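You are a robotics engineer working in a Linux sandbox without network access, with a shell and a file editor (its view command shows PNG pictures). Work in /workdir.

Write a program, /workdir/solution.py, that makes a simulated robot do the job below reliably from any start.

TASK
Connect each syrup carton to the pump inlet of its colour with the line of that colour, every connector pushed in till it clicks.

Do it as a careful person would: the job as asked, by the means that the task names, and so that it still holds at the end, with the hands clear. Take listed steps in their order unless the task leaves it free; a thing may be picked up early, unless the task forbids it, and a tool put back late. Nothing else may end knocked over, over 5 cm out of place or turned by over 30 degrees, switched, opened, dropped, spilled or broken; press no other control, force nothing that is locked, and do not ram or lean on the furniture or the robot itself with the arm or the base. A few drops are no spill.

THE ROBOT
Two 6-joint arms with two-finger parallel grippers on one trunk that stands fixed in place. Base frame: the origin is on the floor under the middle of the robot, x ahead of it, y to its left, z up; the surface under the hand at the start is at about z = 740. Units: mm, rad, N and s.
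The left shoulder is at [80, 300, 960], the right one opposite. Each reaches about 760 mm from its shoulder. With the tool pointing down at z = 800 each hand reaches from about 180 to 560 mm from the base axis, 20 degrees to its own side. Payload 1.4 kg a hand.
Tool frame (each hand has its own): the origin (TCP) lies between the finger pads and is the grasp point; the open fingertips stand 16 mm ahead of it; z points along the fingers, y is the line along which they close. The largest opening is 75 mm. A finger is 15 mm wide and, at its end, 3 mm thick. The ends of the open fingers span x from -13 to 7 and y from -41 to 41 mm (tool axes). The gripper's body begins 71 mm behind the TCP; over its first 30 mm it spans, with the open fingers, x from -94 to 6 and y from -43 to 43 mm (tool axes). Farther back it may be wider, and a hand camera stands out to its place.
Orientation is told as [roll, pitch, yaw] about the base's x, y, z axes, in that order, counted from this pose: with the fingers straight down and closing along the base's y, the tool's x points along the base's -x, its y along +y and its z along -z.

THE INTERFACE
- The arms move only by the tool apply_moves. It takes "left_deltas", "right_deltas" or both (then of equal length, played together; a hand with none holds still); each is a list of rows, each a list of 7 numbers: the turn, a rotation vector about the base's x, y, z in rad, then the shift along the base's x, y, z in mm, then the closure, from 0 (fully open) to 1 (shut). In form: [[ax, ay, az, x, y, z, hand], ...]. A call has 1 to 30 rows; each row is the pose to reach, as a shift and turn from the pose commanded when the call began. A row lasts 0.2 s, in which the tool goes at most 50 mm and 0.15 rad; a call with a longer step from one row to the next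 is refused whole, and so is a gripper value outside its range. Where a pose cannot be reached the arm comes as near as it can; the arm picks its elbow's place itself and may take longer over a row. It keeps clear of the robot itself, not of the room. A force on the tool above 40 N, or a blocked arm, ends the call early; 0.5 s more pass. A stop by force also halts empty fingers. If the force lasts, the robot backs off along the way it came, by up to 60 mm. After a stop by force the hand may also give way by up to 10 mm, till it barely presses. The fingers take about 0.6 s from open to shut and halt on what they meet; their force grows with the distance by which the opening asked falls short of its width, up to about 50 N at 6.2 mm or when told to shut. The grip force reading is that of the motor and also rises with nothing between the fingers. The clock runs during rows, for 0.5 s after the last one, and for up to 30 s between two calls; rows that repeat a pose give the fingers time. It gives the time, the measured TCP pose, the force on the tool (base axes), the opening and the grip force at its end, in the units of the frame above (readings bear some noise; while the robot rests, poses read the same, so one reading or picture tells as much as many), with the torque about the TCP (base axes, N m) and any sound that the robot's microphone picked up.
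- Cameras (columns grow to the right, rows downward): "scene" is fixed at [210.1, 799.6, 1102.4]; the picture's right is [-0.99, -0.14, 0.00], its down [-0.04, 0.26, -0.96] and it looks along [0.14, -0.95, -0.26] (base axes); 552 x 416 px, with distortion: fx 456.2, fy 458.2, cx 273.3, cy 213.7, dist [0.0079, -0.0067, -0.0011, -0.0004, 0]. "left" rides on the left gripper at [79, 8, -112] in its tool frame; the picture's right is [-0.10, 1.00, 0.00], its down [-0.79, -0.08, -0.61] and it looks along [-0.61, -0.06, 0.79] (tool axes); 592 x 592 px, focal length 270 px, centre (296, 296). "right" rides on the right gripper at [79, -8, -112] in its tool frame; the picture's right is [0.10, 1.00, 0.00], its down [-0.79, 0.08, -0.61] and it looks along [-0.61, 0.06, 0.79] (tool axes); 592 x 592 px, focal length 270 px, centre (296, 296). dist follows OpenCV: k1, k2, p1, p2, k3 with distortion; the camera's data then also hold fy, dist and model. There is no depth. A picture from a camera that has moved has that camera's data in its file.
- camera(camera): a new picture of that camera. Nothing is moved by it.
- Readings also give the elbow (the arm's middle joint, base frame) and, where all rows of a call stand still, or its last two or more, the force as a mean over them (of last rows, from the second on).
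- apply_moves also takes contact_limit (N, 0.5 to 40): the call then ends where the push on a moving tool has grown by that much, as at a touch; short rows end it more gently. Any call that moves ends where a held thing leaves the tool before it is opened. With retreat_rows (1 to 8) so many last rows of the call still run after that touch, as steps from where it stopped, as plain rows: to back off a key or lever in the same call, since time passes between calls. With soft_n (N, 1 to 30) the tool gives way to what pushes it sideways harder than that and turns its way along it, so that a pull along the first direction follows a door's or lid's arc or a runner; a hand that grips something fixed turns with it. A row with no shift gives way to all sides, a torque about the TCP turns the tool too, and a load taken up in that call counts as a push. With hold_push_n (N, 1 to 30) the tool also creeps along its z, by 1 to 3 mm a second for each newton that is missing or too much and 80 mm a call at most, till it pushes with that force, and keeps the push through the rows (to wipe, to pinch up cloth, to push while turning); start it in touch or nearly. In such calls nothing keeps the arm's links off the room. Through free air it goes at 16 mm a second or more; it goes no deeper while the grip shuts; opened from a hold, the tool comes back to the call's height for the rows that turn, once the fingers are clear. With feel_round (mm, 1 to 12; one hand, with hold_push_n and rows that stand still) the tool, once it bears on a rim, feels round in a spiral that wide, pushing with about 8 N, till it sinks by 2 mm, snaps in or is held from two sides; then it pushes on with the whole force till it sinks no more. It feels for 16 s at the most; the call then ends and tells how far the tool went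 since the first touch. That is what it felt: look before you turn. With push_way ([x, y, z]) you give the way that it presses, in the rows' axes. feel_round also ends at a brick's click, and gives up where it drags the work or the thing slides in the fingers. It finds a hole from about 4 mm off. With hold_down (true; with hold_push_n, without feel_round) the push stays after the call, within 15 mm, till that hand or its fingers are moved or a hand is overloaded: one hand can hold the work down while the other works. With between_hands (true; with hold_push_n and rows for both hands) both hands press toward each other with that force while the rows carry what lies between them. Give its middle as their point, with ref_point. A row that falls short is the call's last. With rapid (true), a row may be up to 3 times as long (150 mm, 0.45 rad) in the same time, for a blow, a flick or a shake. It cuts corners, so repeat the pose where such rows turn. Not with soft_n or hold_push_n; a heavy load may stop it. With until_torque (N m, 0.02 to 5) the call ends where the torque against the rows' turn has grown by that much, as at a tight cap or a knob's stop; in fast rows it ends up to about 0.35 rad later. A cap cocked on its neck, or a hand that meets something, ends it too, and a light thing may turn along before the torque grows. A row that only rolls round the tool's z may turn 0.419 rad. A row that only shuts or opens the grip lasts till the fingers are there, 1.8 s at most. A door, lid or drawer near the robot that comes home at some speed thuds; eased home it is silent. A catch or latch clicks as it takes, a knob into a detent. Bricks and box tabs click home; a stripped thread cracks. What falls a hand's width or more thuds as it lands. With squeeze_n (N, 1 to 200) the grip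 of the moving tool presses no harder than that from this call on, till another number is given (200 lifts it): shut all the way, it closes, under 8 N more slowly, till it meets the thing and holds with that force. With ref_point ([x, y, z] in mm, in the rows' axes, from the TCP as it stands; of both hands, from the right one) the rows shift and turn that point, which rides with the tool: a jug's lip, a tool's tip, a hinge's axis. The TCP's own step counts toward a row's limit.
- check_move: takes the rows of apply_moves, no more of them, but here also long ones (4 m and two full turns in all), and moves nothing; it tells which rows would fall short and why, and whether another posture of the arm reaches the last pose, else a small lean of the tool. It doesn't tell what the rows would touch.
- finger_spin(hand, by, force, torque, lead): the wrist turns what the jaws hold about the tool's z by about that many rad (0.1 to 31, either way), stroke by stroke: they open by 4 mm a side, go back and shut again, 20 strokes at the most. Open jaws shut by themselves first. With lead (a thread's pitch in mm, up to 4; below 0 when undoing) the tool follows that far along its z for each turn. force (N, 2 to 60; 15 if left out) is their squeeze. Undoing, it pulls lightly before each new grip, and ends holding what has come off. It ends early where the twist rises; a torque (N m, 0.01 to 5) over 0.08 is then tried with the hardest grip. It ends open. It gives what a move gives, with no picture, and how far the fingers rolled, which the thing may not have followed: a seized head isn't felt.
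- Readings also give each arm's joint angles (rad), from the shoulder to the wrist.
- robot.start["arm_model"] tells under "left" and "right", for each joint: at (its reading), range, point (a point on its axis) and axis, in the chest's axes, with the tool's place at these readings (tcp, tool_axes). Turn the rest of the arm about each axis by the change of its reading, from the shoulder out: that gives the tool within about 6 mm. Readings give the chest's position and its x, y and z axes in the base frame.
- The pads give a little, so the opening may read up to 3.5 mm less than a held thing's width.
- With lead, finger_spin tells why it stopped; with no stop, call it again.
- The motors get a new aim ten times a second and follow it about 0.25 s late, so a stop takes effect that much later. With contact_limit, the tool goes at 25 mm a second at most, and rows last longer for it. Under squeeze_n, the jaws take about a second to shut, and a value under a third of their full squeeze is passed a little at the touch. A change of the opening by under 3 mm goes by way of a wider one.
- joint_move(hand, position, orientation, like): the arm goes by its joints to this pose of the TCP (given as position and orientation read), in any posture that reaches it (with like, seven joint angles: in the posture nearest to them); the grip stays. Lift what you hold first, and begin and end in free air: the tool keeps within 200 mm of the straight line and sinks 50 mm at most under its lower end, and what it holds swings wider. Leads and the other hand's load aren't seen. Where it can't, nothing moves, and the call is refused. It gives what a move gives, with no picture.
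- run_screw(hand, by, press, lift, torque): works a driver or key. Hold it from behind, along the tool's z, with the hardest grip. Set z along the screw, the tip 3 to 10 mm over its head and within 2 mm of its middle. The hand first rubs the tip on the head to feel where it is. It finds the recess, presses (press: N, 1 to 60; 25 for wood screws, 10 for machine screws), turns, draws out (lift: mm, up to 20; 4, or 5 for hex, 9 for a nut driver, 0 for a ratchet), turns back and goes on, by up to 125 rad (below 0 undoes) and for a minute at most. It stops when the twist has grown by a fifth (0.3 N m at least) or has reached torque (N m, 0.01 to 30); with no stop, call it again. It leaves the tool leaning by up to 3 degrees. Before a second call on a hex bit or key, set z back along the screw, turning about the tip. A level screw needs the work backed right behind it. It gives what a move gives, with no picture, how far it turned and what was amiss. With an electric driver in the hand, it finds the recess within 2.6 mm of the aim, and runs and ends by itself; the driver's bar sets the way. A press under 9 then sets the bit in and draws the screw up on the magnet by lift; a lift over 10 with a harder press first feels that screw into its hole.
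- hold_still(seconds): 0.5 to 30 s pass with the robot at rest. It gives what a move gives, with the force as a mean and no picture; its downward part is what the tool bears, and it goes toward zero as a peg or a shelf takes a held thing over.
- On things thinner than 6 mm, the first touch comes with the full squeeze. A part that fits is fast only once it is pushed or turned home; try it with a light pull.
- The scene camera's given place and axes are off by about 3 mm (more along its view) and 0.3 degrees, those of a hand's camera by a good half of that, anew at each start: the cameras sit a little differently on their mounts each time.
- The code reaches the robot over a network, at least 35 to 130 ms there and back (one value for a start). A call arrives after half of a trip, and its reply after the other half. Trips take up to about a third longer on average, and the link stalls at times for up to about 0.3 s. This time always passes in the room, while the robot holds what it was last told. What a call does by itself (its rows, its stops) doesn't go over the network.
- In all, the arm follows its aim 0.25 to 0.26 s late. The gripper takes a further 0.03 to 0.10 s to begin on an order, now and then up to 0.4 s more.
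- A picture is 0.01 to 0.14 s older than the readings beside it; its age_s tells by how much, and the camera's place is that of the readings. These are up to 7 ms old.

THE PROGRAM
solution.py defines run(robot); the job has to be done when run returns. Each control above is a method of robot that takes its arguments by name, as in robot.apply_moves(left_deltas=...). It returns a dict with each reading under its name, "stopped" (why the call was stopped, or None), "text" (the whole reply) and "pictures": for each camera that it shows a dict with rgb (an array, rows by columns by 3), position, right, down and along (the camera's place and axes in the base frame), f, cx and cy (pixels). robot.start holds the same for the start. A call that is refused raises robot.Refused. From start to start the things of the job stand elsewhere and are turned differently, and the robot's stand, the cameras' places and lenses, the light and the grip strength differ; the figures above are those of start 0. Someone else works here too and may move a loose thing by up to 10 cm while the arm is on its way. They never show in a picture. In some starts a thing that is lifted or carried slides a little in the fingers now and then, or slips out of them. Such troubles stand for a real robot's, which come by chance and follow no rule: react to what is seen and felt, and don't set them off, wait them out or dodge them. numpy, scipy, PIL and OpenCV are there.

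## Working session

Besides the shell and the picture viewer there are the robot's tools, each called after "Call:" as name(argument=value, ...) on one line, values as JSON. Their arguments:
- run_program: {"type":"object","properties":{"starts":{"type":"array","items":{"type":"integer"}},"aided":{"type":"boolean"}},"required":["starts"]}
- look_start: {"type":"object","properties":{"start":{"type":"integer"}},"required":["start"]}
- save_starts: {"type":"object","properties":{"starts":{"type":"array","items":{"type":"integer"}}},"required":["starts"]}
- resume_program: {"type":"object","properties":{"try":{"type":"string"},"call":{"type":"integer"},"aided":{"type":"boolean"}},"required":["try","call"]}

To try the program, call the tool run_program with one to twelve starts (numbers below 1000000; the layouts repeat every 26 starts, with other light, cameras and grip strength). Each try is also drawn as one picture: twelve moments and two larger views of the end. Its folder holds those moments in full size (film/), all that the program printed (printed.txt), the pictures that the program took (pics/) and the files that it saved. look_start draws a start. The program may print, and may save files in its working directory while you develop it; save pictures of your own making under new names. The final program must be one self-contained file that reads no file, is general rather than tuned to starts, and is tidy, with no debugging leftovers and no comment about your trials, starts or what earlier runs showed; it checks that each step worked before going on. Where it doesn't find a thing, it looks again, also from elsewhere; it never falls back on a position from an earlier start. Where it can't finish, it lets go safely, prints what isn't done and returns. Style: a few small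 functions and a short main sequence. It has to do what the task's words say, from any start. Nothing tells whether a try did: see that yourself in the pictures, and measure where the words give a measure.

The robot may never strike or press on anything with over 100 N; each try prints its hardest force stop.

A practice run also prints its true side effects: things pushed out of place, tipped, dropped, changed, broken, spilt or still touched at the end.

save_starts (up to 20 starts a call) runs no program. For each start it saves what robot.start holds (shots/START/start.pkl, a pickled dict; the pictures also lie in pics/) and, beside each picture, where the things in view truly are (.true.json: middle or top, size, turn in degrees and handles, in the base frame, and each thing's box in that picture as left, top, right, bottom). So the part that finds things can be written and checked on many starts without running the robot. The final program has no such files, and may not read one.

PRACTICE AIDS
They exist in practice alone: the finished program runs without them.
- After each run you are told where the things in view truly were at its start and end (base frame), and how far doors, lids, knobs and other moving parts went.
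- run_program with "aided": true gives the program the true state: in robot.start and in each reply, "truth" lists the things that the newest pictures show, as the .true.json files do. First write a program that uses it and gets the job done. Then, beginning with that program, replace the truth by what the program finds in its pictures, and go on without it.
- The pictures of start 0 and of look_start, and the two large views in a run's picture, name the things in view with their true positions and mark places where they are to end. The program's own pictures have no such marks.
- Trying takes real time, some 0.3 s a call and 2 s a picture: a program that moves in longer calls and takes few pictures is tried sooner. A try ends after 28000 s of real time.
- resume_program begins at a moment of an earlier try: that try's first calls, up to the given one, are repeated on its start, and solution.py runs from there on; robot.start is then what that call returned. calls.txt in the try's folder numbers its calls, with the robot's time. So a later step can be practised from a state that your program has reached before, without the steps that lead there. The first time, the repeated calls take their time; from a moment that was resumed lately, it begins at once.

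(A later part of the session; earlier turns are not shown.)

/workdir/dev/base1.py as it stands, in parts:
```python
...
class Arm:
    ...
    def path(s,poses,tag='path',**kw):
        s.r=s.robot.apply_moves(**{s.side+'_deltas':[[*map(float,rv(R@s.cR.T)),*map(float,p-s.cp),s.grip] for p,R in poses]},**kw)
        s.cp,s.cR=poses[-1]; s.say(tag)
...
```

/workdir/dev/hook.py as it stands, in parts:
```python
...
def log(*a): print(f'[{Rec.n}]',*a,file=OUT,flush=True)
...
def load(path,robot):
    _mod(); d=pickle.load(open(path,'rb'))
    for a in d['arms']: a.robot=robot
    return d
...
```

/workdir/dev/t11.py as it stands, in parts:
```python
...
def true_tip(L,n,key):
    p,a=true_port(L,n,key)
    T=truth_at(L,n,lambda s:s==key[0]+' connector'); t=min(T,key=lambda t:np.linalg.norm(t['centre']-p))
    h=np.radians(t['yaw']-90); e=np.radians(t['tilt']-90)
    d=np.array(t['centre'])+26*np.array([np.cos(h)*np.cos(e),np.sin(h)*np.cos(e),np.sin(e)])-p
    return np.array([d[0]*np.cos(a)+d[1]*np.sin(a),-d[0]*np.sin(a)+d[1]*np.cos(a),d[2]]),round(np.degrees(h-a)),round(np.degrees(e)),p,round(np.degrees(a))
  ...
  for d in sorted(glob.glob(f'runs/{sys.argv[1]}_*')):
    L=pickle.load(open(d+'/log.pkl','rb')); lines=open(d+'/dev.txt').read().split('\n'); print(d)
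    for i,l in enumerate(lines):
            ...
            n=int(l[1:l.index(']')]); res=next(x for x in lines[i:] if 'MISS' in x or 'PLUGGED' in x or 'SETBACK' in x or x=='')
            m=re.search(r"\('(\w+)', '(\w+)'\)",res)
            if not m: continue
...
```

```bash
cd /workdir
for d in runs/019_*; do echo $d $(stat -c %y $d/solution.py | cut -c12-19) $(ls -tr $d/pics | head -1 | xargs -I{} stat -c %y $d/pics/{} | cut -c12-19) $(stat -c %y $d/film.png | cut -c12-19) $(ls $d/pics/*.png | wc -l); done; nproc; sed -n '/^\[14\]/,/^\[135\]/p' runs/019_start0/dev.txt | grep -v -E "settle|carry" | cut -c1-210 | head -70
```

```text
runs/019_start0 01:46:41 00:00:00 00:00:00 58
runs/019_start1 01:46:39 00:00:00 00:00:00 78
runs/019_start19 01:46:37 00:00:00 00:00:00 107
2
[14] ports [('redp', [479.0, 13.0], 0, 5), ('orap', [479.0, -99.0], 0, 5), ('yelp', [479.0, -43.0], 0, 5), ('grep', [479.0, 70.0], 0, 5), ('redc', [477.0, 288.0], -1, 4), ('orac', [478.0, -199.0], -1, 5), ('yel
[17]   found red [([377.0, 207.0], -36, 0.82), ([426.0, 276.0], -36, 0.94)]
[17] aside red [-102.5  222.5  747.8] -36 [([432.0, 268.0, 748.0], -36.0, 90), ([382.0, 200.0, 748.0], -36.0, 90)]
[19]   found red [([377.0, 208.0], -34, 0.92)]
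[21]   found red [([425.0, 277.0], -36, 0.91)]
[23]   prefit [ 3.6  0.7 -1.4] -1 0.85
[29]   shut [-0.9  0.9 -1.5  0.2  0.1  0.2] t=39 p=[415.3 288.2 755.7] F=[0.5 1.4 5.4] op=15.6
[41]   found red [([379.0, 312.0], -1, 0.82), ([376.0, 241.0], 3, 0.92)]
[41] aside red [-103.9  255.9  748.3] 3 [([384.0, 303.0, 748.0], -1.0, 90), ([381.0, 233.0, 748.0], 3.0, 90)]
[44]   found yellow [([353.0, -342.0], -7, 0.9), ([363.0, -258.0], -6, 0.87)]
[44] aside yellow [-116.5 -242.5  747.9] -6 [([357.0, -345.0, 748.0], -7.0, 90), ([367.0, -262.0, 748.0], -7.0, 90)]
[44] saved s1
[47]   found orange [([365.0, 126.0], -4, 1.0), ([360.0, 41.0], -4, 0.84)]
[47] fetch ('orange', 'carton') right 0.84 True [-120.1   56.5  748.3] -4
[50]   prefit [-0.4  0.  -0.3] 0 0.88
[55]   shut [ 0.2  1.4 -2.8  0.3 -0.3 -0.2] t=84 p=[343.5  43.5 754.3] F=[-0.2 -1.8  3.8] op=15.6
[57] hang t=92 p=[ 409.5 -285.4 1131.5] F=[5.1 2.5 5.9] op=15.6
[59]   found green [([417.0, -80.0], -27, 0.94), ([378.0, -155.0], -28, 0.94)]
[59] fetch ('green', 'carton') left 0.84 True [-63.  -65.6 748.1] -27
[61]   prefit [ 1.5 -0.7 -1.2] -1 0.68
[68]   shut [-4.1  0.8 -2.3  0.1  0.6 -0.2] t=109 p=[400.3 -72.4 754.8] F=[-4.2  4.9  4.8] op=15.6
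[73]   held [ 0.   0.3 -0.2 -0.  -0.5  0. ] 0.74 ['orap', 'yelp', 'grep', 'grec', 'redp', 'redc']
[77]   held [-0.1 -0.5 -2.   0.   6.5 -0. ] 0.76 ['yelp', 'redp', 'grep', 'redc']
[77]   hole [ 0. -1.  0.] [479.8 169.9 790. ] 0.2
[81]   at face [-0.2  0.7 -4.3]
[82]   push 12 [ 4.3  1.9 -1.4] [-0.2 -0.4  0.1] [-8.   0.1 -1.1]
[83]   push 19 [ 7.9  3.  -0.5] [-0.4 -0.6  0.3] [-11.3   0.7  -0.7]
[84]   push 22 [12.4  2.4  1.7] [-0.8 -0.7  0.3] [-7.7 -0.3 -1.9]
[85]   >> apply_moves None ['heard: snap']
[85]   push 22 [13.7  3.3  1.8] [-1.1 -0.6  0.3] [-12.6   0.8  -2.7]
[86]   push 0 [11.7  2.1  0.3] [-0.8 -0.3  0. ] [-3.8 -1.4 -0.5]
[88] PLUGGED ('green', 'carton') 142.5 [([468.0, 163.0, 790.0], 0.0, 89), ([386.0, 1.0, 748.0], -44.0, 90)]
[94]   held [ 0.   0.5 -1.5  0.   0.   0. ] 0.73 ['yelc', 'yelp', 'orap', 'redp', 'grep']
[98]   held [-0.  -0.2  0.1  0.   0.9  0. ] 0.77 ['yelc', 'orap', 'yelp', 'redp']
[98]   hole [0.  1.  0.2] [ 479.2 -199.3  790. ] -0.6
[100]   at face [ 1.  -1.5 -3.3]
[101]   push 12 [ 5.9 -4.   1.9] [-0.6 -0.8 -0.4] [-10.6   0.2  -4.2]
[102]   push 19 [ 9.  -4.6  1.1] [ 0.6 -0.4 -0.2] [-6.7 -1.6 -6.6]
[103]   push 22 [11.1 -4.6  1.1] [ 0.7 -0.5 -0.2] [-7.8 -0.8 -4.4]
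[104]   push 25 [12.4 -4.1  1.2] [ 0.7 -0.5 -0.2] [-9.4 -0.2 -2. ]
[105]   >> apply_moves None ['heard: snap']
[105]   push 28 [16.4 -4.2  1. ] [ 0.7 -0.6 -0.2] [-14.2  -0.5   1.1]
[106]   push 0 [14.4 -2.9 -1.3] [ 0.8 -0.1  0.1] [-5.1  1.   0.7]
[108] PLUGGED ('orange', 'carton') 180.7 [([469.0, -203.0, 790.0], 0.0, 91), ([408.0, -81.0, 749.0], 25.0, 90)]
[110]   found orange [([403.0, -77.0], 26, 1.0)]
[110] fetch ('orange', 'pump') right 0.84 True [-75.7 -61.9 748.4] 26
[112]   prefit [ 0.9 -0.4 -0.1] 1 0.91
[116]   shut [-0.5 -0.8 -1.8  0.1  0.1 -0.4] t=191 p=[388.7 -85.2 755.3] F=[-0.8 -1.6  4.4] op=15.3
[120]   held [-0.   0.  -0.7  0.  -0.5 -0. ] 0.75 ['yelc', 'yelp', 'redp', 'grep']
[123]   held [-0.   0.2  0.7  0.  -1.4  0. ] 0.76 ['redp', 'grep']
[123]   hole [0.  0.5 0. ] [477.6 -99.8 790. ] -0.0
[126]   at face [-0.8 -0.8 -0.8]
[127]   push 12 [ 5.2 -4.7  4.2] [-0.7 -0.8 -0.3] [-7.8  1.2 -2.1]
[128]   push 19 [ 8.1 -4.1  3.4] [ 0.8 -0.4  0. ] [-9.1 -1.5 -3.4]
[129]   push 22 [ 9.7 -3.2  4.1] [ 0.9 -0.5  0.1] [-12.3  -2.8  -2.6]
[130]   push 25 [11.1 -4.4  2.7] [ 0.8 -0.3 -0.2] [-8.7 -2.3 -4.2]
[131]   >> apply_moves None ['heard: snap']
[131]   push 28 [14.  -3.7  3.4] [ 0.9 -0.4 -0.2] [-12.6  -2.3  -2.9]
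[132]   push 0 [11.4 -0.3  1.7] [1.  0.1 0.3] [-1.4  0.8 -1.8]
[134] PLUGGED ('orange', 'pump') 222.5 [([469.0, -203.0, 790.0], 0.0, 90), ([468.0, -104.0, 790.0], 0.0, 89)]
[137]   found green [([379.0, 6.0], -43, 0.91)]
[137] fetch ('green', 'pump') left 0.84 True [-98.1  21.6 748.1] -43
[139]   prefit [0.6 0.2 0.1] -3 0.65
[144]   shut [-2.1 -0.4 -2.3 -0.   0.2  0.2] t=239 p=[366.9  17.4 754.8] F=[0.3 1.1 5.1] op=15.3
[148]   held [ 0.   0.5  0.   0.   1.1 -0. ] 0.68 ['yelp', 'redp', 'redc']
[152]   held [-0.  -0.3 -1.9  0.   4.   0. ] 0.75 ['yelp']
[152]   hole [-0.   0.2  0. ] [478.4  69.4 790. ] 0.0
[155]   at face [-2.4  0.5 -4.1]
[156]   push 12 [ 2.3  2.4 -1. ] [0.2 0.1 0.3] [-7.5 -1.6 -1.3]
[157]   push 19 [ 4.9  1.3 -0.2] [-0.7 -0.1  0.1] [-5.  -1.  -1.1]
```

```bash
cd /workdir; cat > dev/t13.py <<'E'
import sys; sys.path.insert(0,'dev')
from t11 import *
for d in sorted(glob.glob(f'runs/{sys.argv[1]}*')):
    L=pickle.load(open(d+'/log.pkl','rb')); lines=open(d+'/dev.txt').read().split('\n'); print(d)
    for i,l in enumerate(lines):
        if '  hole [' in l:
            res=next(x for x in lines[i:] if 'MISS' in x or 'PLUGGED' in x or 'SETBACK' in x or x=='')
            m=re.search(r"\('(\w+)', '(\w+)'\)",res)
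            if not m: continue
            key=m.groups(); j=lines.index(res); out=[]
            if len(sys.argv)>2 and int(l[1:l.index(']')]) not in map(int,sys.argv[2:]): continue
            for k,x in enumerate(lines[i:j]):
                if re.search('at face|push ',x) or 'settle' in x and 'settle' not in lines[i+k+1]:
                    n=int(x[1:x.index(']')]); t=true_tip(L,n,key)[0]; e=re.search(r'\[([-\d. ]+)\]',x[6:]).group(1).split(); w=x.split()
                    tag=w[2] if w[1]=='push' else w[1][0]
                    if tag in('s','a'): out.append(f"{tag}({t[0]:.0f},{t[1]:.1f},{t[2]:.1f}|{float(e[0]):.0f},{e[1]},{e[2]})")
                    elif tag!='0': out.append(f"{tag}{'B' if L[n][3]['stopped'] else ''}({t[0]:.0f}|{float(e[0]):.0f})")
            print(l[:5],key[0][:3],key[1][:1],' '.join(out[:10]),'..'*(len(out)>10),res.split()[1][0])
E
python3 dev/t13.py 019 | cut -c1-230
```

```text
runs/019_start0
[77]  gre c s(-5,-0.5,4.8|-0,-0.2,-0.3) a(1,0.0,0.4|-0,0.7,-4.3) 12(3|4) 19(7|8) 22(11|12) 22(11|14)  P
[98]  ora c s(-8,2.0,2.5|-1,0.6,0.7) a(0,1.0,-2.0|1,-1.5,-3.3) 12(2|6) 19(6|9) 22(7|11) 25(9|12) 28(12|16)  P
[123] ora p s(-6,2.0,-0.9|-1,0.2,0.2) a(-0,0.5,-1.9|-1,-0.8,-0.8) 12(3|5) 19(7|8) 22(8|10) 25(10|11) 28(12|14)  P
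[152] gre p s(-1,1.0,3.9|1,0.9,-0.1) a(2,0.0,-0.5|-2,0.5,-4.1) 12(4|2) 19(7|5) 22(8|7) 25(12|11)  P
[187] yel p s(-6,2.0,-1.0|0,0.1,-0.4) a(1,1.0,0.0|2,-0.8,-0.3) a(2,1.0,0.0|3,-1.2,-0.2) 12(6|10) 19(8|11) 22(13|15)  P
[216] yel c s(-7,0.0,1.0|1,-0.3,0.5) a(-0,0.5,0.0|2,0.7,-0.5) a(1,1.0,-1.5|4,0.3,-1.2) 12B(3|6) s(-4,0.0,-1.5|1,-0.7,-0.2) a(1,-0.5,-1.0|3,-0.5,-2.7) 12B(3|6) s(-6,0.5,5.5|-1,0.5,2.1) a(1,0.0,0.0|4,-0.3,-1.3) 12B(5|8) .. P
[333] red p s(-6,-1.0,-2.5|0,1.,-1.5) a(-0,-3.5,0.5|-0,-1.4,0.9) 12(-0|3) s(-8,-2.0,-4.5|-1,0.4,-0.8) a(-0,-3.5,-2.5|-0,-1.1,-1.6) 12(-0|3) s(-7,-2.0,0.5|-1,0.6,-0.7) a(-0,-2.0,-0.5|-0,-0.2,0.8) 12(6|10) 19(8|11) .. P
[376] red c s(-10,-0.9,1.9|-2,-0.1,0.6) a(1,0.3,0.5|2,0.6,-0.7) a(2,0.4,0.5|3,1.,-2.2) 12B(3|6) s(-4,0.3,-1.5|0,1.,-1.3) a(2,0.4,-0.5|5,-1.6,-1.3) a(5,0.4,0.5|7,0.9,-1.3) 12B(6|8) s(-1,0.3,3.5|-0,0.5,0.3) a(2,0.4,0.0|4,0.4,-1.7) .
runs/019_start1
[76]  gre c s(-5,-1.5,0.0|0,0.9,-0.) a(2,0.7,0.0|1,0.8,-0.7) a(4,0.2,0.0|3,1.3,-1.1) 12(6|7) s(-2,-1.1,-1.0|-0,-0.6,0.7) a(-0,-1.6,-6.5|-1,0.7,-7.2) 12(-0|2) s(-6,-0.4,3.0|-0,1.2,0.8) a(1,-0.7,1.0|-0,0.9,0.5) 12(1|3) .. M
[120] gre c s(-5,-1.5,0.5|-0,-0.7,-0.) a(2,0.3,0.0|2,0.8,-0.4) a(3,0.2,0.0|3,1.,-0.2) 12(6|8) 19(6|17) 19(7|21) 22(6|22) 25(7|24) 28(8|25)  M
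[155] gre c s(-7,-0.1,1.0|-0,-0.1,0.6) a(1,0.1,0.0|2,0.1,-0.7) a(3,-0.2,0.0|4,0.6,-1.1) 12B(4|5) s(-2,1.0,-1.0|1,1.1,0.6) a(-0,-0.4,-7.5|1,-0.1,-7.4) 12(-0|7) 19(-0|8) 22(7|15) 22(10|18) .. P
[182] ora c s(-7,0.0,1.5|-0,-0.6,-0.1) a(1,0.0,0.5|2,0.3,-1.6) a(2,0.0,0.0|3,0.7,-1.3) 12B(3|4) s(-3,1.0,1.9|1,1.1,1.9) a(1,0.0,-0.5|3,-0.1,-2.4) 12B(6|7) 19(7|11) 22(8|12) 25(12|16)  P
[218] ora p s(-7,1.0,0.5|-0,-0.4,-0.6) a(1,1.0,0.5|1,0.2,-1.1) 12(3|5) 19(7|9) 22(8|11) 25(12|15)  P
[245] gre p s(-8,0.0,-0.5|1,0.6,0.) a(-0,-2.0,1.5|2,-1.,1.6) a(2,-1.0,0.5|4,1.1,-0.5) 12(6|10) 19(8|13) 22(12|17)  P
[276] yel p s(-10,1.0,1.5|1,-0.2,0.8) a(-3,1.0,0.5|2,0.4,-0.3) a(1,2.0,0.5|5,1.,-0.2) a(2,1.0,-0.5|7,0.4,-0.1) 12(4|11) s(-4,2.0,-1.5|-0,0.1,-0.) a(1,2.0,-1.5|6,0.9,-1.4) 12(6|13) 19(8|15) 22(13|20)  P
[349] yel c s(-11,-1.0,0.5|-0,-0.5,0.5) a(-2,-1.0,1.5|3,-0.1,1.2) a(1,0.0,-1.0|6,-0.5,-1.3) a(3,0.0,0.0|8,0.9,-0.5) 12(4|12) s(-3,0.0,-1.5|-0,-0.2,-0.4) a(-0,0.0,-7.5|5,0.2,-8.5) 12B(-1|5) s(-7,0.0,2.5|-0,0.3,-0.3) a(-0,1.0,2.5|5,
[400] yel c s(-13,0.0,0.0|-1,0.2,-0.7) a(-4,-1.0,1.0|2,-0.4,-0.4) a(1,0.0,0.0|7,1.,-0.7) a(2,0.0,0.0|8,-0.4,-0.7) 12(3|12) s(-3,-1.0,-2.0|-0,-0.7,-0.4) a(-0,-1.0,-6.5|5,0.,-7.6) 12B(-1|5) s(-6,-0.5,3.0|0,-0.2,-0.1) a(-0,-2.0,0.5|5
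[442] red p s(-5,-2.0,0.0|-1,-0.3,-1.2) a(-0,-3.5,-0.5|-2,-0.1,-0.9) 12(-0|2) s(-6,-2.0,-2.0|-0,0.3,-0.7) a(-0,-3.5,-2.0|-1,-0.4,-2.5) 12(-0|2) s(-6,-1.0,2.0|0,0.8,-0.2) a(-1,-4.5,4.0|-2,-1.8,3.3) 12(-0|2) s(-6,-1.0,2.0|1,-0.2,0.1
[538] red c s(-13,0.2,-0.5|-2,0.1,-0.8) a(-4,-0.3,-1.5|-0,-0.1,-2.1) 12(-0|7) 19(-0|12) 19(-1|14) 22(-0|14) 25(-0|14) 28B(-1|13)  M
[563] red c s(-11,-1.0,0.0|-0,-0.5,-0.2) a(-3,-1.0,-0.5|2,-0.9,-0.2) a(-0,-1.0,-0.5|6,-1.,-0.4) a(2,0.0,-0.5|8,-0.,0.2) 12(6|13) 19(8|15) 22(12|19)  P
runs/019_start19
[120] gre c s(-8,0.3,2.5|-1,0.5,0.7) a(-0,-2.3,1.5|2,-1.1,-0.7) a(1,-0.8,-0.5|4,0.4,-2.3) 12(4|9) 19(7|17) 19(8|19) 22(8|20) 25(12|24)  P
[144] ora c s(-6,0.9,-0.5|-0,0.6,-1.4) a(2,-0.5,0.0|1,-0.1,-1.1) a(4,-0.6,0.0|3,-0.4,-1.3) 12(7|9) 19(6|28) 19(8|33) 19(12|36)  P
[172] ora p s(-3,-0.5,-1.5|1,0.3,0.4) a(-1,0.0,-6.9|-3,0.1,-5.2) 12(-0|0) s(-5,0.0,-3.0|1,-0.7,-0.5) a(-1,0.0,-5.5|-3,0.,-4.5) 12(-0|-0) s(-6,-0.5,2.0|-0,0.1,0.6) a(1,0.0,-0.5|-1,0.2,1.) a(3,0.0,-0.5|1,0.3,1.3) 12(7|8) .. P
[208] gre p s(-7,-0.5,1.0|0,-0.6,0.1) a(1,0.5,0.0|3,1.4,0.) a(2,0.0,-0.5|4,0.2,-0.1) 12(7|11) 19(12|16)  P
[401] red c s(-9,-1.3,0.5|-0,-0.7,-0.4) a(-0,-1.1,1.5|2,-0.7,-0.3) a(2,-0.2,0.0|5,0.5,-1.2) a(3,-0.3,0.0|6,0.7,-1.2) 12(4|10) s(-2,-0.9,-0.5|-0,-0.3,-0.1) a(1,-0.1,-2.0|3,0.4,-4.1) 12(4|10) 19(5|21) 19(4|28) .. M
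[426] red c s(-8,-0.0,1.5|0,0.2,0.1) a(-1,-0.0,0.5|0,0.6,-1.5) 12B(0|2) s(-8,0.5,-0.5|-0,1.4,0.6) a(1,-0.2,0.5|4,-0.5,-1.1) a(3,-0.9,-0.5|5,0.2,-1.6) 12B(4|8) s(-3,0.2,2.5|-1,0.3,-0.9) a(1,-0.2,0.0|4,-0.2,-1.2) 12B(2|4) .. M
[493] red c s(-8,-0.2,1.0|1,-0.2,0.1) a(-1,-0.3,0.0|2,-0.7,-0.8) a(0,-0.7,-1.0|3,-0.6,-2.2) 12B(5|9) 19(6|12) 22(9|15) 25(10|18) 28(10|20)  M
```

```bash
cd /workdir && wc -l dev/*.py && cat dev/build.sh && ls
```

```text
    38 dev/ba0.py
    38 dev/base0.py
    62 dev/base1.py
    12 dev/data.py
    34 dev/exp1.py
    11 dev/exp10.py
    19 dev/exp2.py
    29 dev/exp3.py
    23 dev/exp4.py
    38 dev/exp5.py
    31 dev/exp6.py
    19 dev/exp7.py
    30 dev/exp8.py
    14 dev/exp9.py
    26 dev/held.py
    54 dev/hook.py
    22 dev/kin.py
    22 dev/lay.py
    24 dev/mont.py
   522 dev/p1_see.py
   152 dev/p2_arm.py
   104 dev/p2_old.py
   426 dev/p3_job.py
   355 dev/p3_old.py
    13 dev/t1.py
    12 dev/t10.py
    33 dev/t11.py
     9 dev/t12.py
    18 dev/t13.py
    11 dev/t14.py
    27 dev/t15.py
    22 dev/t16.py
    22 dev/t2.py
    23 dev/t3.py
    42 dev/t4.py
    25 dev/t5.py
    25 dev/t6.py
    15 dev/t7.py
    22 dev/t8.py
    17 dev/t9.py
     6 dev/tail.py
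    34 dev/vis0.py
    78 dev/vis1.py
    20 dev/vw.py
  2579 total
#!/bin/bash
# usage: build.sh part...   (always p1,p2 first)
cd /workdir; cat dev/p1_see.py dev/p2_arm.py > solution.py; for f in "$@"; do cat dev/$f.py >> solution.py; done; python3 -m py_compile solution.py && rm -rf __pycache__
dev
pics
runs
shots
solution.py
start0
tools_dump.py
v
```

```bash
cd /workdir && cat dev/p3_job.py
```

```text
# ---------------------------------------------------------------- looking about

GAP = 36.0                      # opening with which a connector is taken and let go
CARRY = TABLE + 100             # height at which a held connector clears the plugged ones
HANG = TABLE + 390              # height at which a line hangs clear of the counter
HAND = np.array([[x, side * y, z] for x, y, z in ((-13, 22, 16), (-94, 43, -71), (-94, 43, -101)) for side in (-1, 1)])


def far_end(key):
    """The port at the other end of the line."""
    return key[0], 'pump' if key[1] == 'carton' else 'carton'


def outward(world, key):
    """The side of its far end that a port is on: 1 for left, -1 for right."""
    return np.sign(world.port(key).p[1] - world.port(far_end(key)).p[1])


def front(world, y=None):
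    """The x of the foremost face, near y or anywhere."""
    ports = [world.port(key) for key in PORTS[4:] if world.sightings[key]]
    return min([world.face()] + [port.p[0] - 50 * abs(np.sin(port.heading)) for port in ports
                                 if y is None or abs(port.p[1] - y) < 55])


def clearance(world, pose):
    """How far the hand stays from the cartons and the pump."""
    return min(front(world, y) - x for x, y, _ in pose.points(HAND))


def drawn_back(world, pose, height, margin=45):
    """The pose at a safe height and distance from the cartons and the pump."""
    reach = max(pose.points(HAND)[:, 0]) + margin - front(world)
    return pose.shifted([-max(reach, 0), 0, max(height - pose.p[2], 0)])


def travel(arm, goal):
    """Moves the empty hand over the lines."""
    start = arm.pose
    if np.linalg.norm((goal - start)[:3]) > 15:
        stops = [drawn_back(arm.world, pose, TABLE + 130) for pose in (start, goal)]
        arm.go(*[stop for stop, end in zip(stops, (start, goal)) if np.linalg.norm(stop.p - end.p) > 5], goal)


def park(arm):
    travel(arm, Pose([300, arm.sign * 400, 1000], hand_axes(0, 0.3)))


def call_up(arms, arm):
    """Clears the way for one arm."""
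    for other in arms:
        if other is not arm and not other.held:
            park(other)
    return arm


def nearest(arms, y):
    """The free arm that is nearest to y, with the way cleared for it."""
    return call_up(arms, max((arm for arm in arms if not arm.held), key=lambda arm: arm.sign * y))


def look_from(arm, x, y, z=TABLE + 150, tilt=0.5):
    y = arm.sign * max(arm.sign * y, -150)
    heading = 0.5 * np.arctan2(y - arm.sign * 300, 500)
    travel(arm, Pose([np.clip(x, 300, front(arm.world) - 95), y, z], hand_axes(heading, tilt)))
    return arm.look()


def survey(arms):
    """Finds the ports, and with them how each arm's readings are off."""
    world = arms[0].world
    for arm in arms:
        call_up(arms, arm)
        for x, y, z, heading, tilt in ((330, 230, 950, 0, 0.45), (350, -20, 880, 0.3, 0.65), (380, 150, 830, -0.3, TILT)):
            arm.go(Pose([x, arm.sign * y, z], hand_axes(arm.sign * heading, tilt)))
            arm.look()
    for y in (300, -300, 100, -100, 420, -420):
        if not all(world.sightings.values()):
            look_from(nearest(arms, y), 380, y, TABLE + 120, 0.65)
    log('ports', [(key[0][:3] + key[1][0], world.port(key).p[:2].round().tolist(), round(np.degrees(world.port(key).heading)), world.sightings[key]) for key in PORTS])  #D
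    if not all(world.sightings.values()):
        raise Setback('not all the ports were found')


def loose_ends(view, colour, world):
    """The loose connectors of a colour in a picture, each with a mark for how well it was seen."""
    found = find_connectors(view, colour, world.face())
    log('  found', colour, [(c.p[:2].round().tolist(), round(np.degrees(c.heading)), round(float(q), 2)) for c, q in found])  #D
    return [(pose, quality - max(0, np.linalg.norm(pose.p - view.pose.p) - 270) / 300) for pose, quality in found
            if pose.p[0] < front(world, pose.p[1]) - 7 and abs(pose.p[1] - world.middle()) < 440]


def find_end(arms, key, y):
    """Finds the loose connector that is to go into a port, looking first about y."""
    world, colour = arms[0].world, key[0]
    wanted = 2 - sum(other[0] == colour for other in world.plugged)
    seen, chosen, spot, closer = [], None, (world.face() - 130, y), 0
    shifts = [-90, 90, -220, 220, -380, 380, -540, 540]
    while spot:
        arm = nearest(arms, spot[1])
        seen += loose_ends(look_from(arm, *spot), colour, world)
        ends = []
        for pose, mark in sorted(seen, key=lambda item: -item[1]):
            if len(ends) < wanted and all(np.linalg.norm(pose.p - other.p) > 16 for other, _ in ends):
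                ends.append((pose, mark))
        if ends:
            left = level(np.clip(np.mean([pose.heading for pose, _ in ends]), -0.8, 0.8))[:, 1]
            chosen = max(ends, key=lambda item: outward(world, key) * (item[0].p @ left))[0]
        if ends and min(mark for _, mark in ends) < 0.7 and closer < 2:
            doubtful = min(ends, key=lambda item: item[1])[0]
            spot, closer = (doubtful.p[0] - 25, doubtful.p[1] + (25, -45)[closer]), closer + 1
        elif len(ends) < wanted and shifts and (not ends or len(shifts) > 4):
            spot = (345, np.clip(y + shifts.pop(0), -480, 480))
        else:
            spot = None
    if chosen is None:
        raise Setback(f'no loose {colour} connector was found')
    world.lines[colour] = np.mean([pose.p[1] for pose, _ in ends])
    return chosen


# ---------------------------------------------------------------- handling a connector

def grasp_pose(connector, up=0.0, tilt=TILT):
    """The hand's pose that has the fingertips beside a connector lying on the counter."""
    ahead, below = 21.5 * np.sin(tilt), 16 * np.cos(tilt) + 7 * np.sin(tilt) + 1.2
    place = connector.p - level(connector.heading)[:, 0] * ahead
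    return Pose([*place[:2], TABLE + below + up], hand_axes(connector.heading, tilt))


def touch_down(arm, pose):
    path = arm.route(pose, step=8)
    arm.follow(path, learn=False)
    arm.send([path[-1] + arm.trail(arm.way) + arm.lean(-UP, np.array([7, 0, 16]))] * 2)


def carry(arm, *poses):
    """Moves a held connector stage by stage; goes back a stage and gives up if its line is caught."""
    for pose in poses:
        for stage in between(arm.pose, pose, 110, 1.0):
            before = arm.pose
            arm.go(stage, step=25)
            log('   carry', (arm.pose.p - stage.p), stage.p)  #D
            if np.linalg.norm(arm.pose.p - stage.p) > 20:
                arm.go(before, step=25)
                raise Setback(f'the {arm.colour} line is caught')


def pick(arm, connector, colour, tilt):
    """Takes a connector up from the counter."""
    arm.closure = 1 - GAP / 75
    travel(arm, grasp_pose(connector, 60, tilt))
    closer, quality = fit_connector([arm.look()], colour, connector, np.array([6, 6, 1.0, 0.1, 0.04, 0.15]))
    log('  prefit', closer.p - connector.p, round(np.degrees(closer.heading - connector.heading)), round(quality, 2))  #D
    if quality < 0.25:
        raise Setback(f'the {colour} connector is not where it was seen')
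    if quality > 0.6:
        connector = closer
    arm.settle(grasp_pose(connector, 24, tilt), -UP, 2.5)
    touch_down(arm, grasp_pose(connector, -1, tilt))
    arm.grip(0)
    tool = arm.pose
    log('  shut', dg(tool - grasp_pose(connector, 0, tilt)), state(arm))  #D
    if not 13.5 < arm.reading('opening') < 19:
        arm.grip(GAP)
        arm.go(grasp_pose(connector, 60, tilt))
        raise Setback(f'the {colour} connector was not gripped')
    axes = level(np.arctan2(-tool.R[0, 1], tool.R[1, 1]))
    place = tool.p + axes[:, 0] * ((connector.p - tool.p) @ axes[:, 0])
    arm.held, arm.colour = tool.inverse() @ Pose([*place[:2], TABLE + FLAT], axes), colour
    arm.go(tool.shifted(UP * 30), drawn_back(arm.world, tool, CARRY), step=20)


def let_go(arm):
    arm.held = None
    arm.grip(GAP)
    tool = arm.pose
    arm.go(tool.shifted(UP * 15 - 25 * tool.R[:, 2]), drawn_back(arm.world, tool, CARRY + 20), step=20)


def put_down(arm, x, y):
    """Lays the held connector on the counter, pointing at the ports."""
    tool = Pose([x, y, TABLE + FLAT], NEUTRAL) @ arm.held.inverse()
    arm.go(drawn_back(arm.world, arm.pose, CARRY), tool.shifted(UP * 70), tool.shifted(UP * 20), step=30)
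    touch_down(arm, tool)
    arm.world.lines[arm.colour] = y
    let_go(arm)


def grasps(arms, connector, port):
    """The free arms and tilts of the hand with which a connector can be taken, best first."""
    free = sorted((arm for arm in arms if not arm.held), key=lambda arm: -arm.sign * port.p[1])
    choices = [(arm, tilt) for tilt in (TILT, 0.5, 0.25, 0.0) for arm in free
               if clearance(arm.world, grasp_pose(connector, 0, tilt)) > 6
               and min(arm.room(grasp_pose(connector, up, tilt)) for up in (0, 60)) > 0.06]
    if not choices:
        raise Setback('a connector is out of reach')
    return choices


def fetch(arms, key):
    """Picks up the connector for a port, with an arm that reaches both; lays it better first if none does."""
    world, port = arms[0].world, arms[0].world.port(key)
    for _ in range(4):
        connector = find_end(arms, key, world.lines[key[0]])
        choices = grasps(arms, connector, port)
        fit = [(arm, tilt) for arm, tilt in choices if tilt == TILT and arm.room(Pose(port.points([-20, 0, 9]), hand_axes(0))) > 0.15]
        arm, tilt = (fit or choices)[0]
        log('fetch', key, arm.side, round(tilt, 2), bool(fit), connector.p - [world.face(), world.middle(), 0], round(np.degrees(connector.heading)))  #D
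        pick(call_up(arms, arm), connector, key[0], tilt)
        if fit:
            return arm
        put_down(arm, front(world) - 105, connector.p[1] + np.clip(port.p[1] - connector.p[1], -60, 60) * (tilt == TILT))
    raise Setback(f'the {key[0]} connector could not be laid within reach')


def hang(arm, y):
    """Lifts the held line clear of the counter and takes it to y."""
    start = arm.pose.p[1]
    stops = ((start, TABLE + 210), (arm.sign * max(arm.sign * start, 50), HANG), (y, HANG))
    arm.go(*[Pose([410, y, z], hand_axes(0)) for y, z in stops], step=25)


def land(arm, free, held):
    """Lowers a hanging line so that its free end comes to lie at one y; the hand ends at the other."""
    x, y = front(arm.world), free + 45 * np.sign(held - free)
    arm.go(Pose([x - 20, y, HANG], hand_axes(0)), step=20)
    stops = ((x - 20, y, HANG - 60), (x - 50, (y + held) / 2, TABLE + 220), (x - 110, held, TABLE + 120))
    arm.go(*[Pose(stop, hand_axes(0)) for stop in stops], step=25)
    arm.world.lines[arm.colour] = free


# ---------------------------------------------------------------- plugging in

SPOTS = [(0, 0), (0, -2.2), (0, 2.2), (2, 1), (-2, -1), (2, -1), (-2, 1)]       # tried in turn for the hole, mm


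def tip_in(arm, port):
    """The place of the held connector's tip in a port's axes."""
    return (port.inverse() @ arm.pose @ arm.held).points([TIP, 0, 0])


def presenting(arm, port, tip):
    """The hand's pose that has the connector in line with a port, its tip at that place in the port's axes."""
    tilt = np.arctan2(arm.held.R[2, 0], -arm.held.R[2, 2])
    excess = tilt - np.clip(tilt, TILT - 0.03, TILT + 0.04)
    return port @ Pose(tip, turn([0, excess, 0])) @ Pose([-TIP, 0, 0], NEUTRAL) @ arm.held.inverse()


def look_at_held(arm):
    """Takes a picture and notes how the connector now sits in the fingers."""
    view = arm.look()
    connector, clarity = fit_held(view, view.tool @ arm.held)
    log('  held', dg(connector - view.tool @ arm.held), round(clarity, 2), [d['key'][0][:3] + d['key'][1][0] for d in view.discs])  #D
    if clarity > 0.55:
        arm.held = view.tool.inverse() @ connector
    return view


def sight_port(arm, key):
    """Carries the connector before its port and looks at the mouth through the fingers; gives the port's pose."""
    world = arm.world
    for aside, height in ((45, 0), (60, 0), (20, 40)):
        over = presenting(arm, world.port(key), [-40, -outward(world, key) * aside, 0])
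        carry(arm, drawn_back(world, arm.pose, CARRY), drawn_back(world, over, CARRY + height))
        look_at_held(arm)
        port = world.port(key)
        peek = presenting(arm, port, [-28, -2.5 * arm.sign, -14])
        arm.go(drawn_back(world, peek, CARRY), peek.shifted(-8 * port.R[:, 0]), step=20)
        arm.settle(peek, port.R[:, 0], 2.5)
        view = look_at_held(arm)
        port = find_hole(view, world.port(key), key[0])
        log('  hole', port and port.p - world.port(key).p, world.port(key).p, round(np.degrees(world.port(key).heading), 1))  #D
        if port:
            return arm.pose @ view.tool.inverse() @ port
    raise Setback(f'the {key[0]} port of the {key[1]} was not seen')


def pushes(arm, port, forces, lead=2.0):
    """Pushes the tip along a port with one force after the other; gives how far it went."""
    start = tip_in(arm, port)
    joints = arm.joints_for(presenting(arm, port, start + [lead, 0, 0])) + arm.trail(0)
    raised = [port.R @ turn([0, -0.005 * max(force - 18, 0), 0])[:, 0] for force in forces]
    arm.send([joints + arm.lean(way * force, arm.held.points([TIP, 0, 0])) for way, force in zip(raised, forces)])
    log('  push', max(forces), tip_in(arm, port), dg(arm.pose - presenting(arm, port, [0, 0, 0]))[3:], arm.reading('contact_force'))  #D
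    return tip_in(arm, port)[0] - start[0]


def seat(arm, port):
    """Sets the tip against the port at one spot after another, till it sinks in under a light push."""
    face = 0.0
    for spot in SPOTS:
        if arm.settle(presenting(arm, port, [face - 6, *spot]), port.R[:, 0], 0.9) > 4:
            raise Setback(f'the {arm.colour} line holds the hand back')
        for depth in face + np.arange(3, 20, 4):
            arm.follow(arm.route(presenting(arm, port, [depth, *spot]), step=2), learn=False)
            face = tip_in(arm, port)[0]
            log('  at face', tip_in(arm, port))  #D
            if face < depth - 2:
                break
        if pushes(arm, port, (6, 9, 12, 12, 12, 12)) > 4.5 or arm.clicked:
            return True
        arm.go(presenting(arm, port, [face - 1, *spot]), presenting(arm, port, [face - 8, *spot]), step=4, learn=False)
    return False


def press_home(arm, port):
    """Pushes ever harder, following a carton that gives way; tells whether the connector clicked."""
    forces = [19, 22, 25, 28]
    for _ in range(9):
        if arm.clicked or not forces:
            break
        if pushes(arm, port, [forces[0] - 4] + forces[:1] * 4 + [9, 9]) < 4:
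            forces.pop(0)
    pushes(arm, port, (0, 0), -2)
    return arm.clicked


def plug(arm, key):
    """Pushes the held connector into its port till it clicks, and lets go."""
    world = arm.world
    for _ in range(2):
        port = sight_port(arm, key)
        arm.clicked = False
        if seat(arm, port) and press_home(arm, port):
            world.place(key, arm.pose @ arm.held @ Pose([HALF, 0, 0], NEUTRAL))
            world.plugged.add(key)
            y = port.p[1]
            world.lines[key[0]] = y + np.clip(world.port(far_end(key)).p[1] - y, -270, 270)
            let_go(arm)
            log('PLUGGED', key, arm.reply['t'], tru(arm.robot, key[0] + ' connector'))  #D
            return
        log('MISS', key, tru(arm.robot, key[0] + ' connector'))  #D
        tip = tip_in(arm, port)
        arm.go(presenting(arm, port, tip - [22, 0, 0]), step=5, learn=False)
        if tip_in(arm, port)[0] > tip[0] - 10:
            let_go(arm)
            raise Setback(f'the {key[0]} connector sticks in the {key[1]} without a click')
    raise Setback(f'the {key[0]} connector did not click into the {key[1]}')


# ---------------------------------------------------------------- the job

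def recover(arms, colour, setback):
    """Reports a setback and lays down what is held of that line."""
    print(setback)
    log('SETBACK', setback)  #D
    for arm in arms:
        if arm.held and arm.reading('opening') < 10:
            let_go(arm)
        elif arm.held and arm.colour == colour:
            put_down(arm, front(arm.world) - 100, arm.pose.p[1])


def connect(arms, key, holder=None):
    """Plugs one port, beginning afresh after each setback."""
    for _ in range(4):
        try:
            arm, holder = holder or fetch(arms, key), None
            return plug(arm, key)
        except Setback as setback:
            recover(arms, key[0], setback)


def lay_aside(arms, colour):
    """Lays an outer line before its carton, so that the inner line will not come to lie on it."""
    world, key = arms[0].world, (colour, 'carton')
    y, out = world.port(key).p[1], outward(world, key)
    for _ in range(3):
        try:
            inner = find_end(arms, far_end(key), world.lines[colour])
            log('aside', colour, inner.p - [world.face(), world.middle(), 0], round(np.degrees(inner.heading)), tru(arms[0].robot, colour + ' connector'))  #D
            if out * (inner.p[1] - y) > -80:
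                return
            connector = find_end(arms, key, world.lines[colour])
            arm, tilt = grasps(arms, connector, world.port(key))[0]
            pick(call_up(arms, arm), connector, colour, tilt)
            carry(arm, Pose([front(world) - 100, y + out * 45, CARRY + 20], hand_axes(0)))
            hang(arm, y)
            land(arm, y - out * 45, y + out * 55)
            put_down(arm, front(world) - 95, y + out * 25)
            world.lines[colour] = y - out * 20
        except Setback as setback:
            recover(arms, colour, setback)


def swap(arms, lifted, dragged):
    """Two lines lie before each other's ports: one hangs in a hand while the other goes across."""
    world = arms[0].world
    y, out = world.port(lifted).p[1], outward(world, lifted)
    for _ in range(3):
        try:
            arm = fetch(arms, lifted)
            hang(arm, y + out * 90)
            log('hang', state(arm))  #D
            if dragged not in world.plugged:
                connect(arms, dragged)
            land(call_up(arms, arm), y - out * 95, y)
            return connect(arms, lifted, arm)
        except Setback as setback:
            recover(arms, lifted[0], setback)


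def run(robot):
    robot = Rec(robot)  #D
    world = Map()
    arms = [Arm(robot, side, world) for side in ('left', 'right')]
    survey(arms)
    world.lines = {colour: world.middle() + y for colour, y in (('red', 230), ('orange', 80), ('green', -70), ('yellow', -240))}
    for colour in ('red', 'yellow'):
        lay_aside(arms, colour)
    save('s1', arms)  #D
    inner = [('orange', 'carton'), ('green', 'carton')]
    swap(arms, *(inner if world.middle() < 0 else inner[::-1]))
    for colour in ('orange', 'green'):
        connect(arms, (colour, 'pump'))
    save('s2', arms)  #D
    for colour in ('yellow', 'red'):
        lay_aside(arms, colour)
        connect(arms, (colour, 'pump'))
        connect(arms, (colour, 'carton'))
    for arm in arms:
        park(arm)
    print('not done:', [key for key in PORTS if key not in world.plugged])
```

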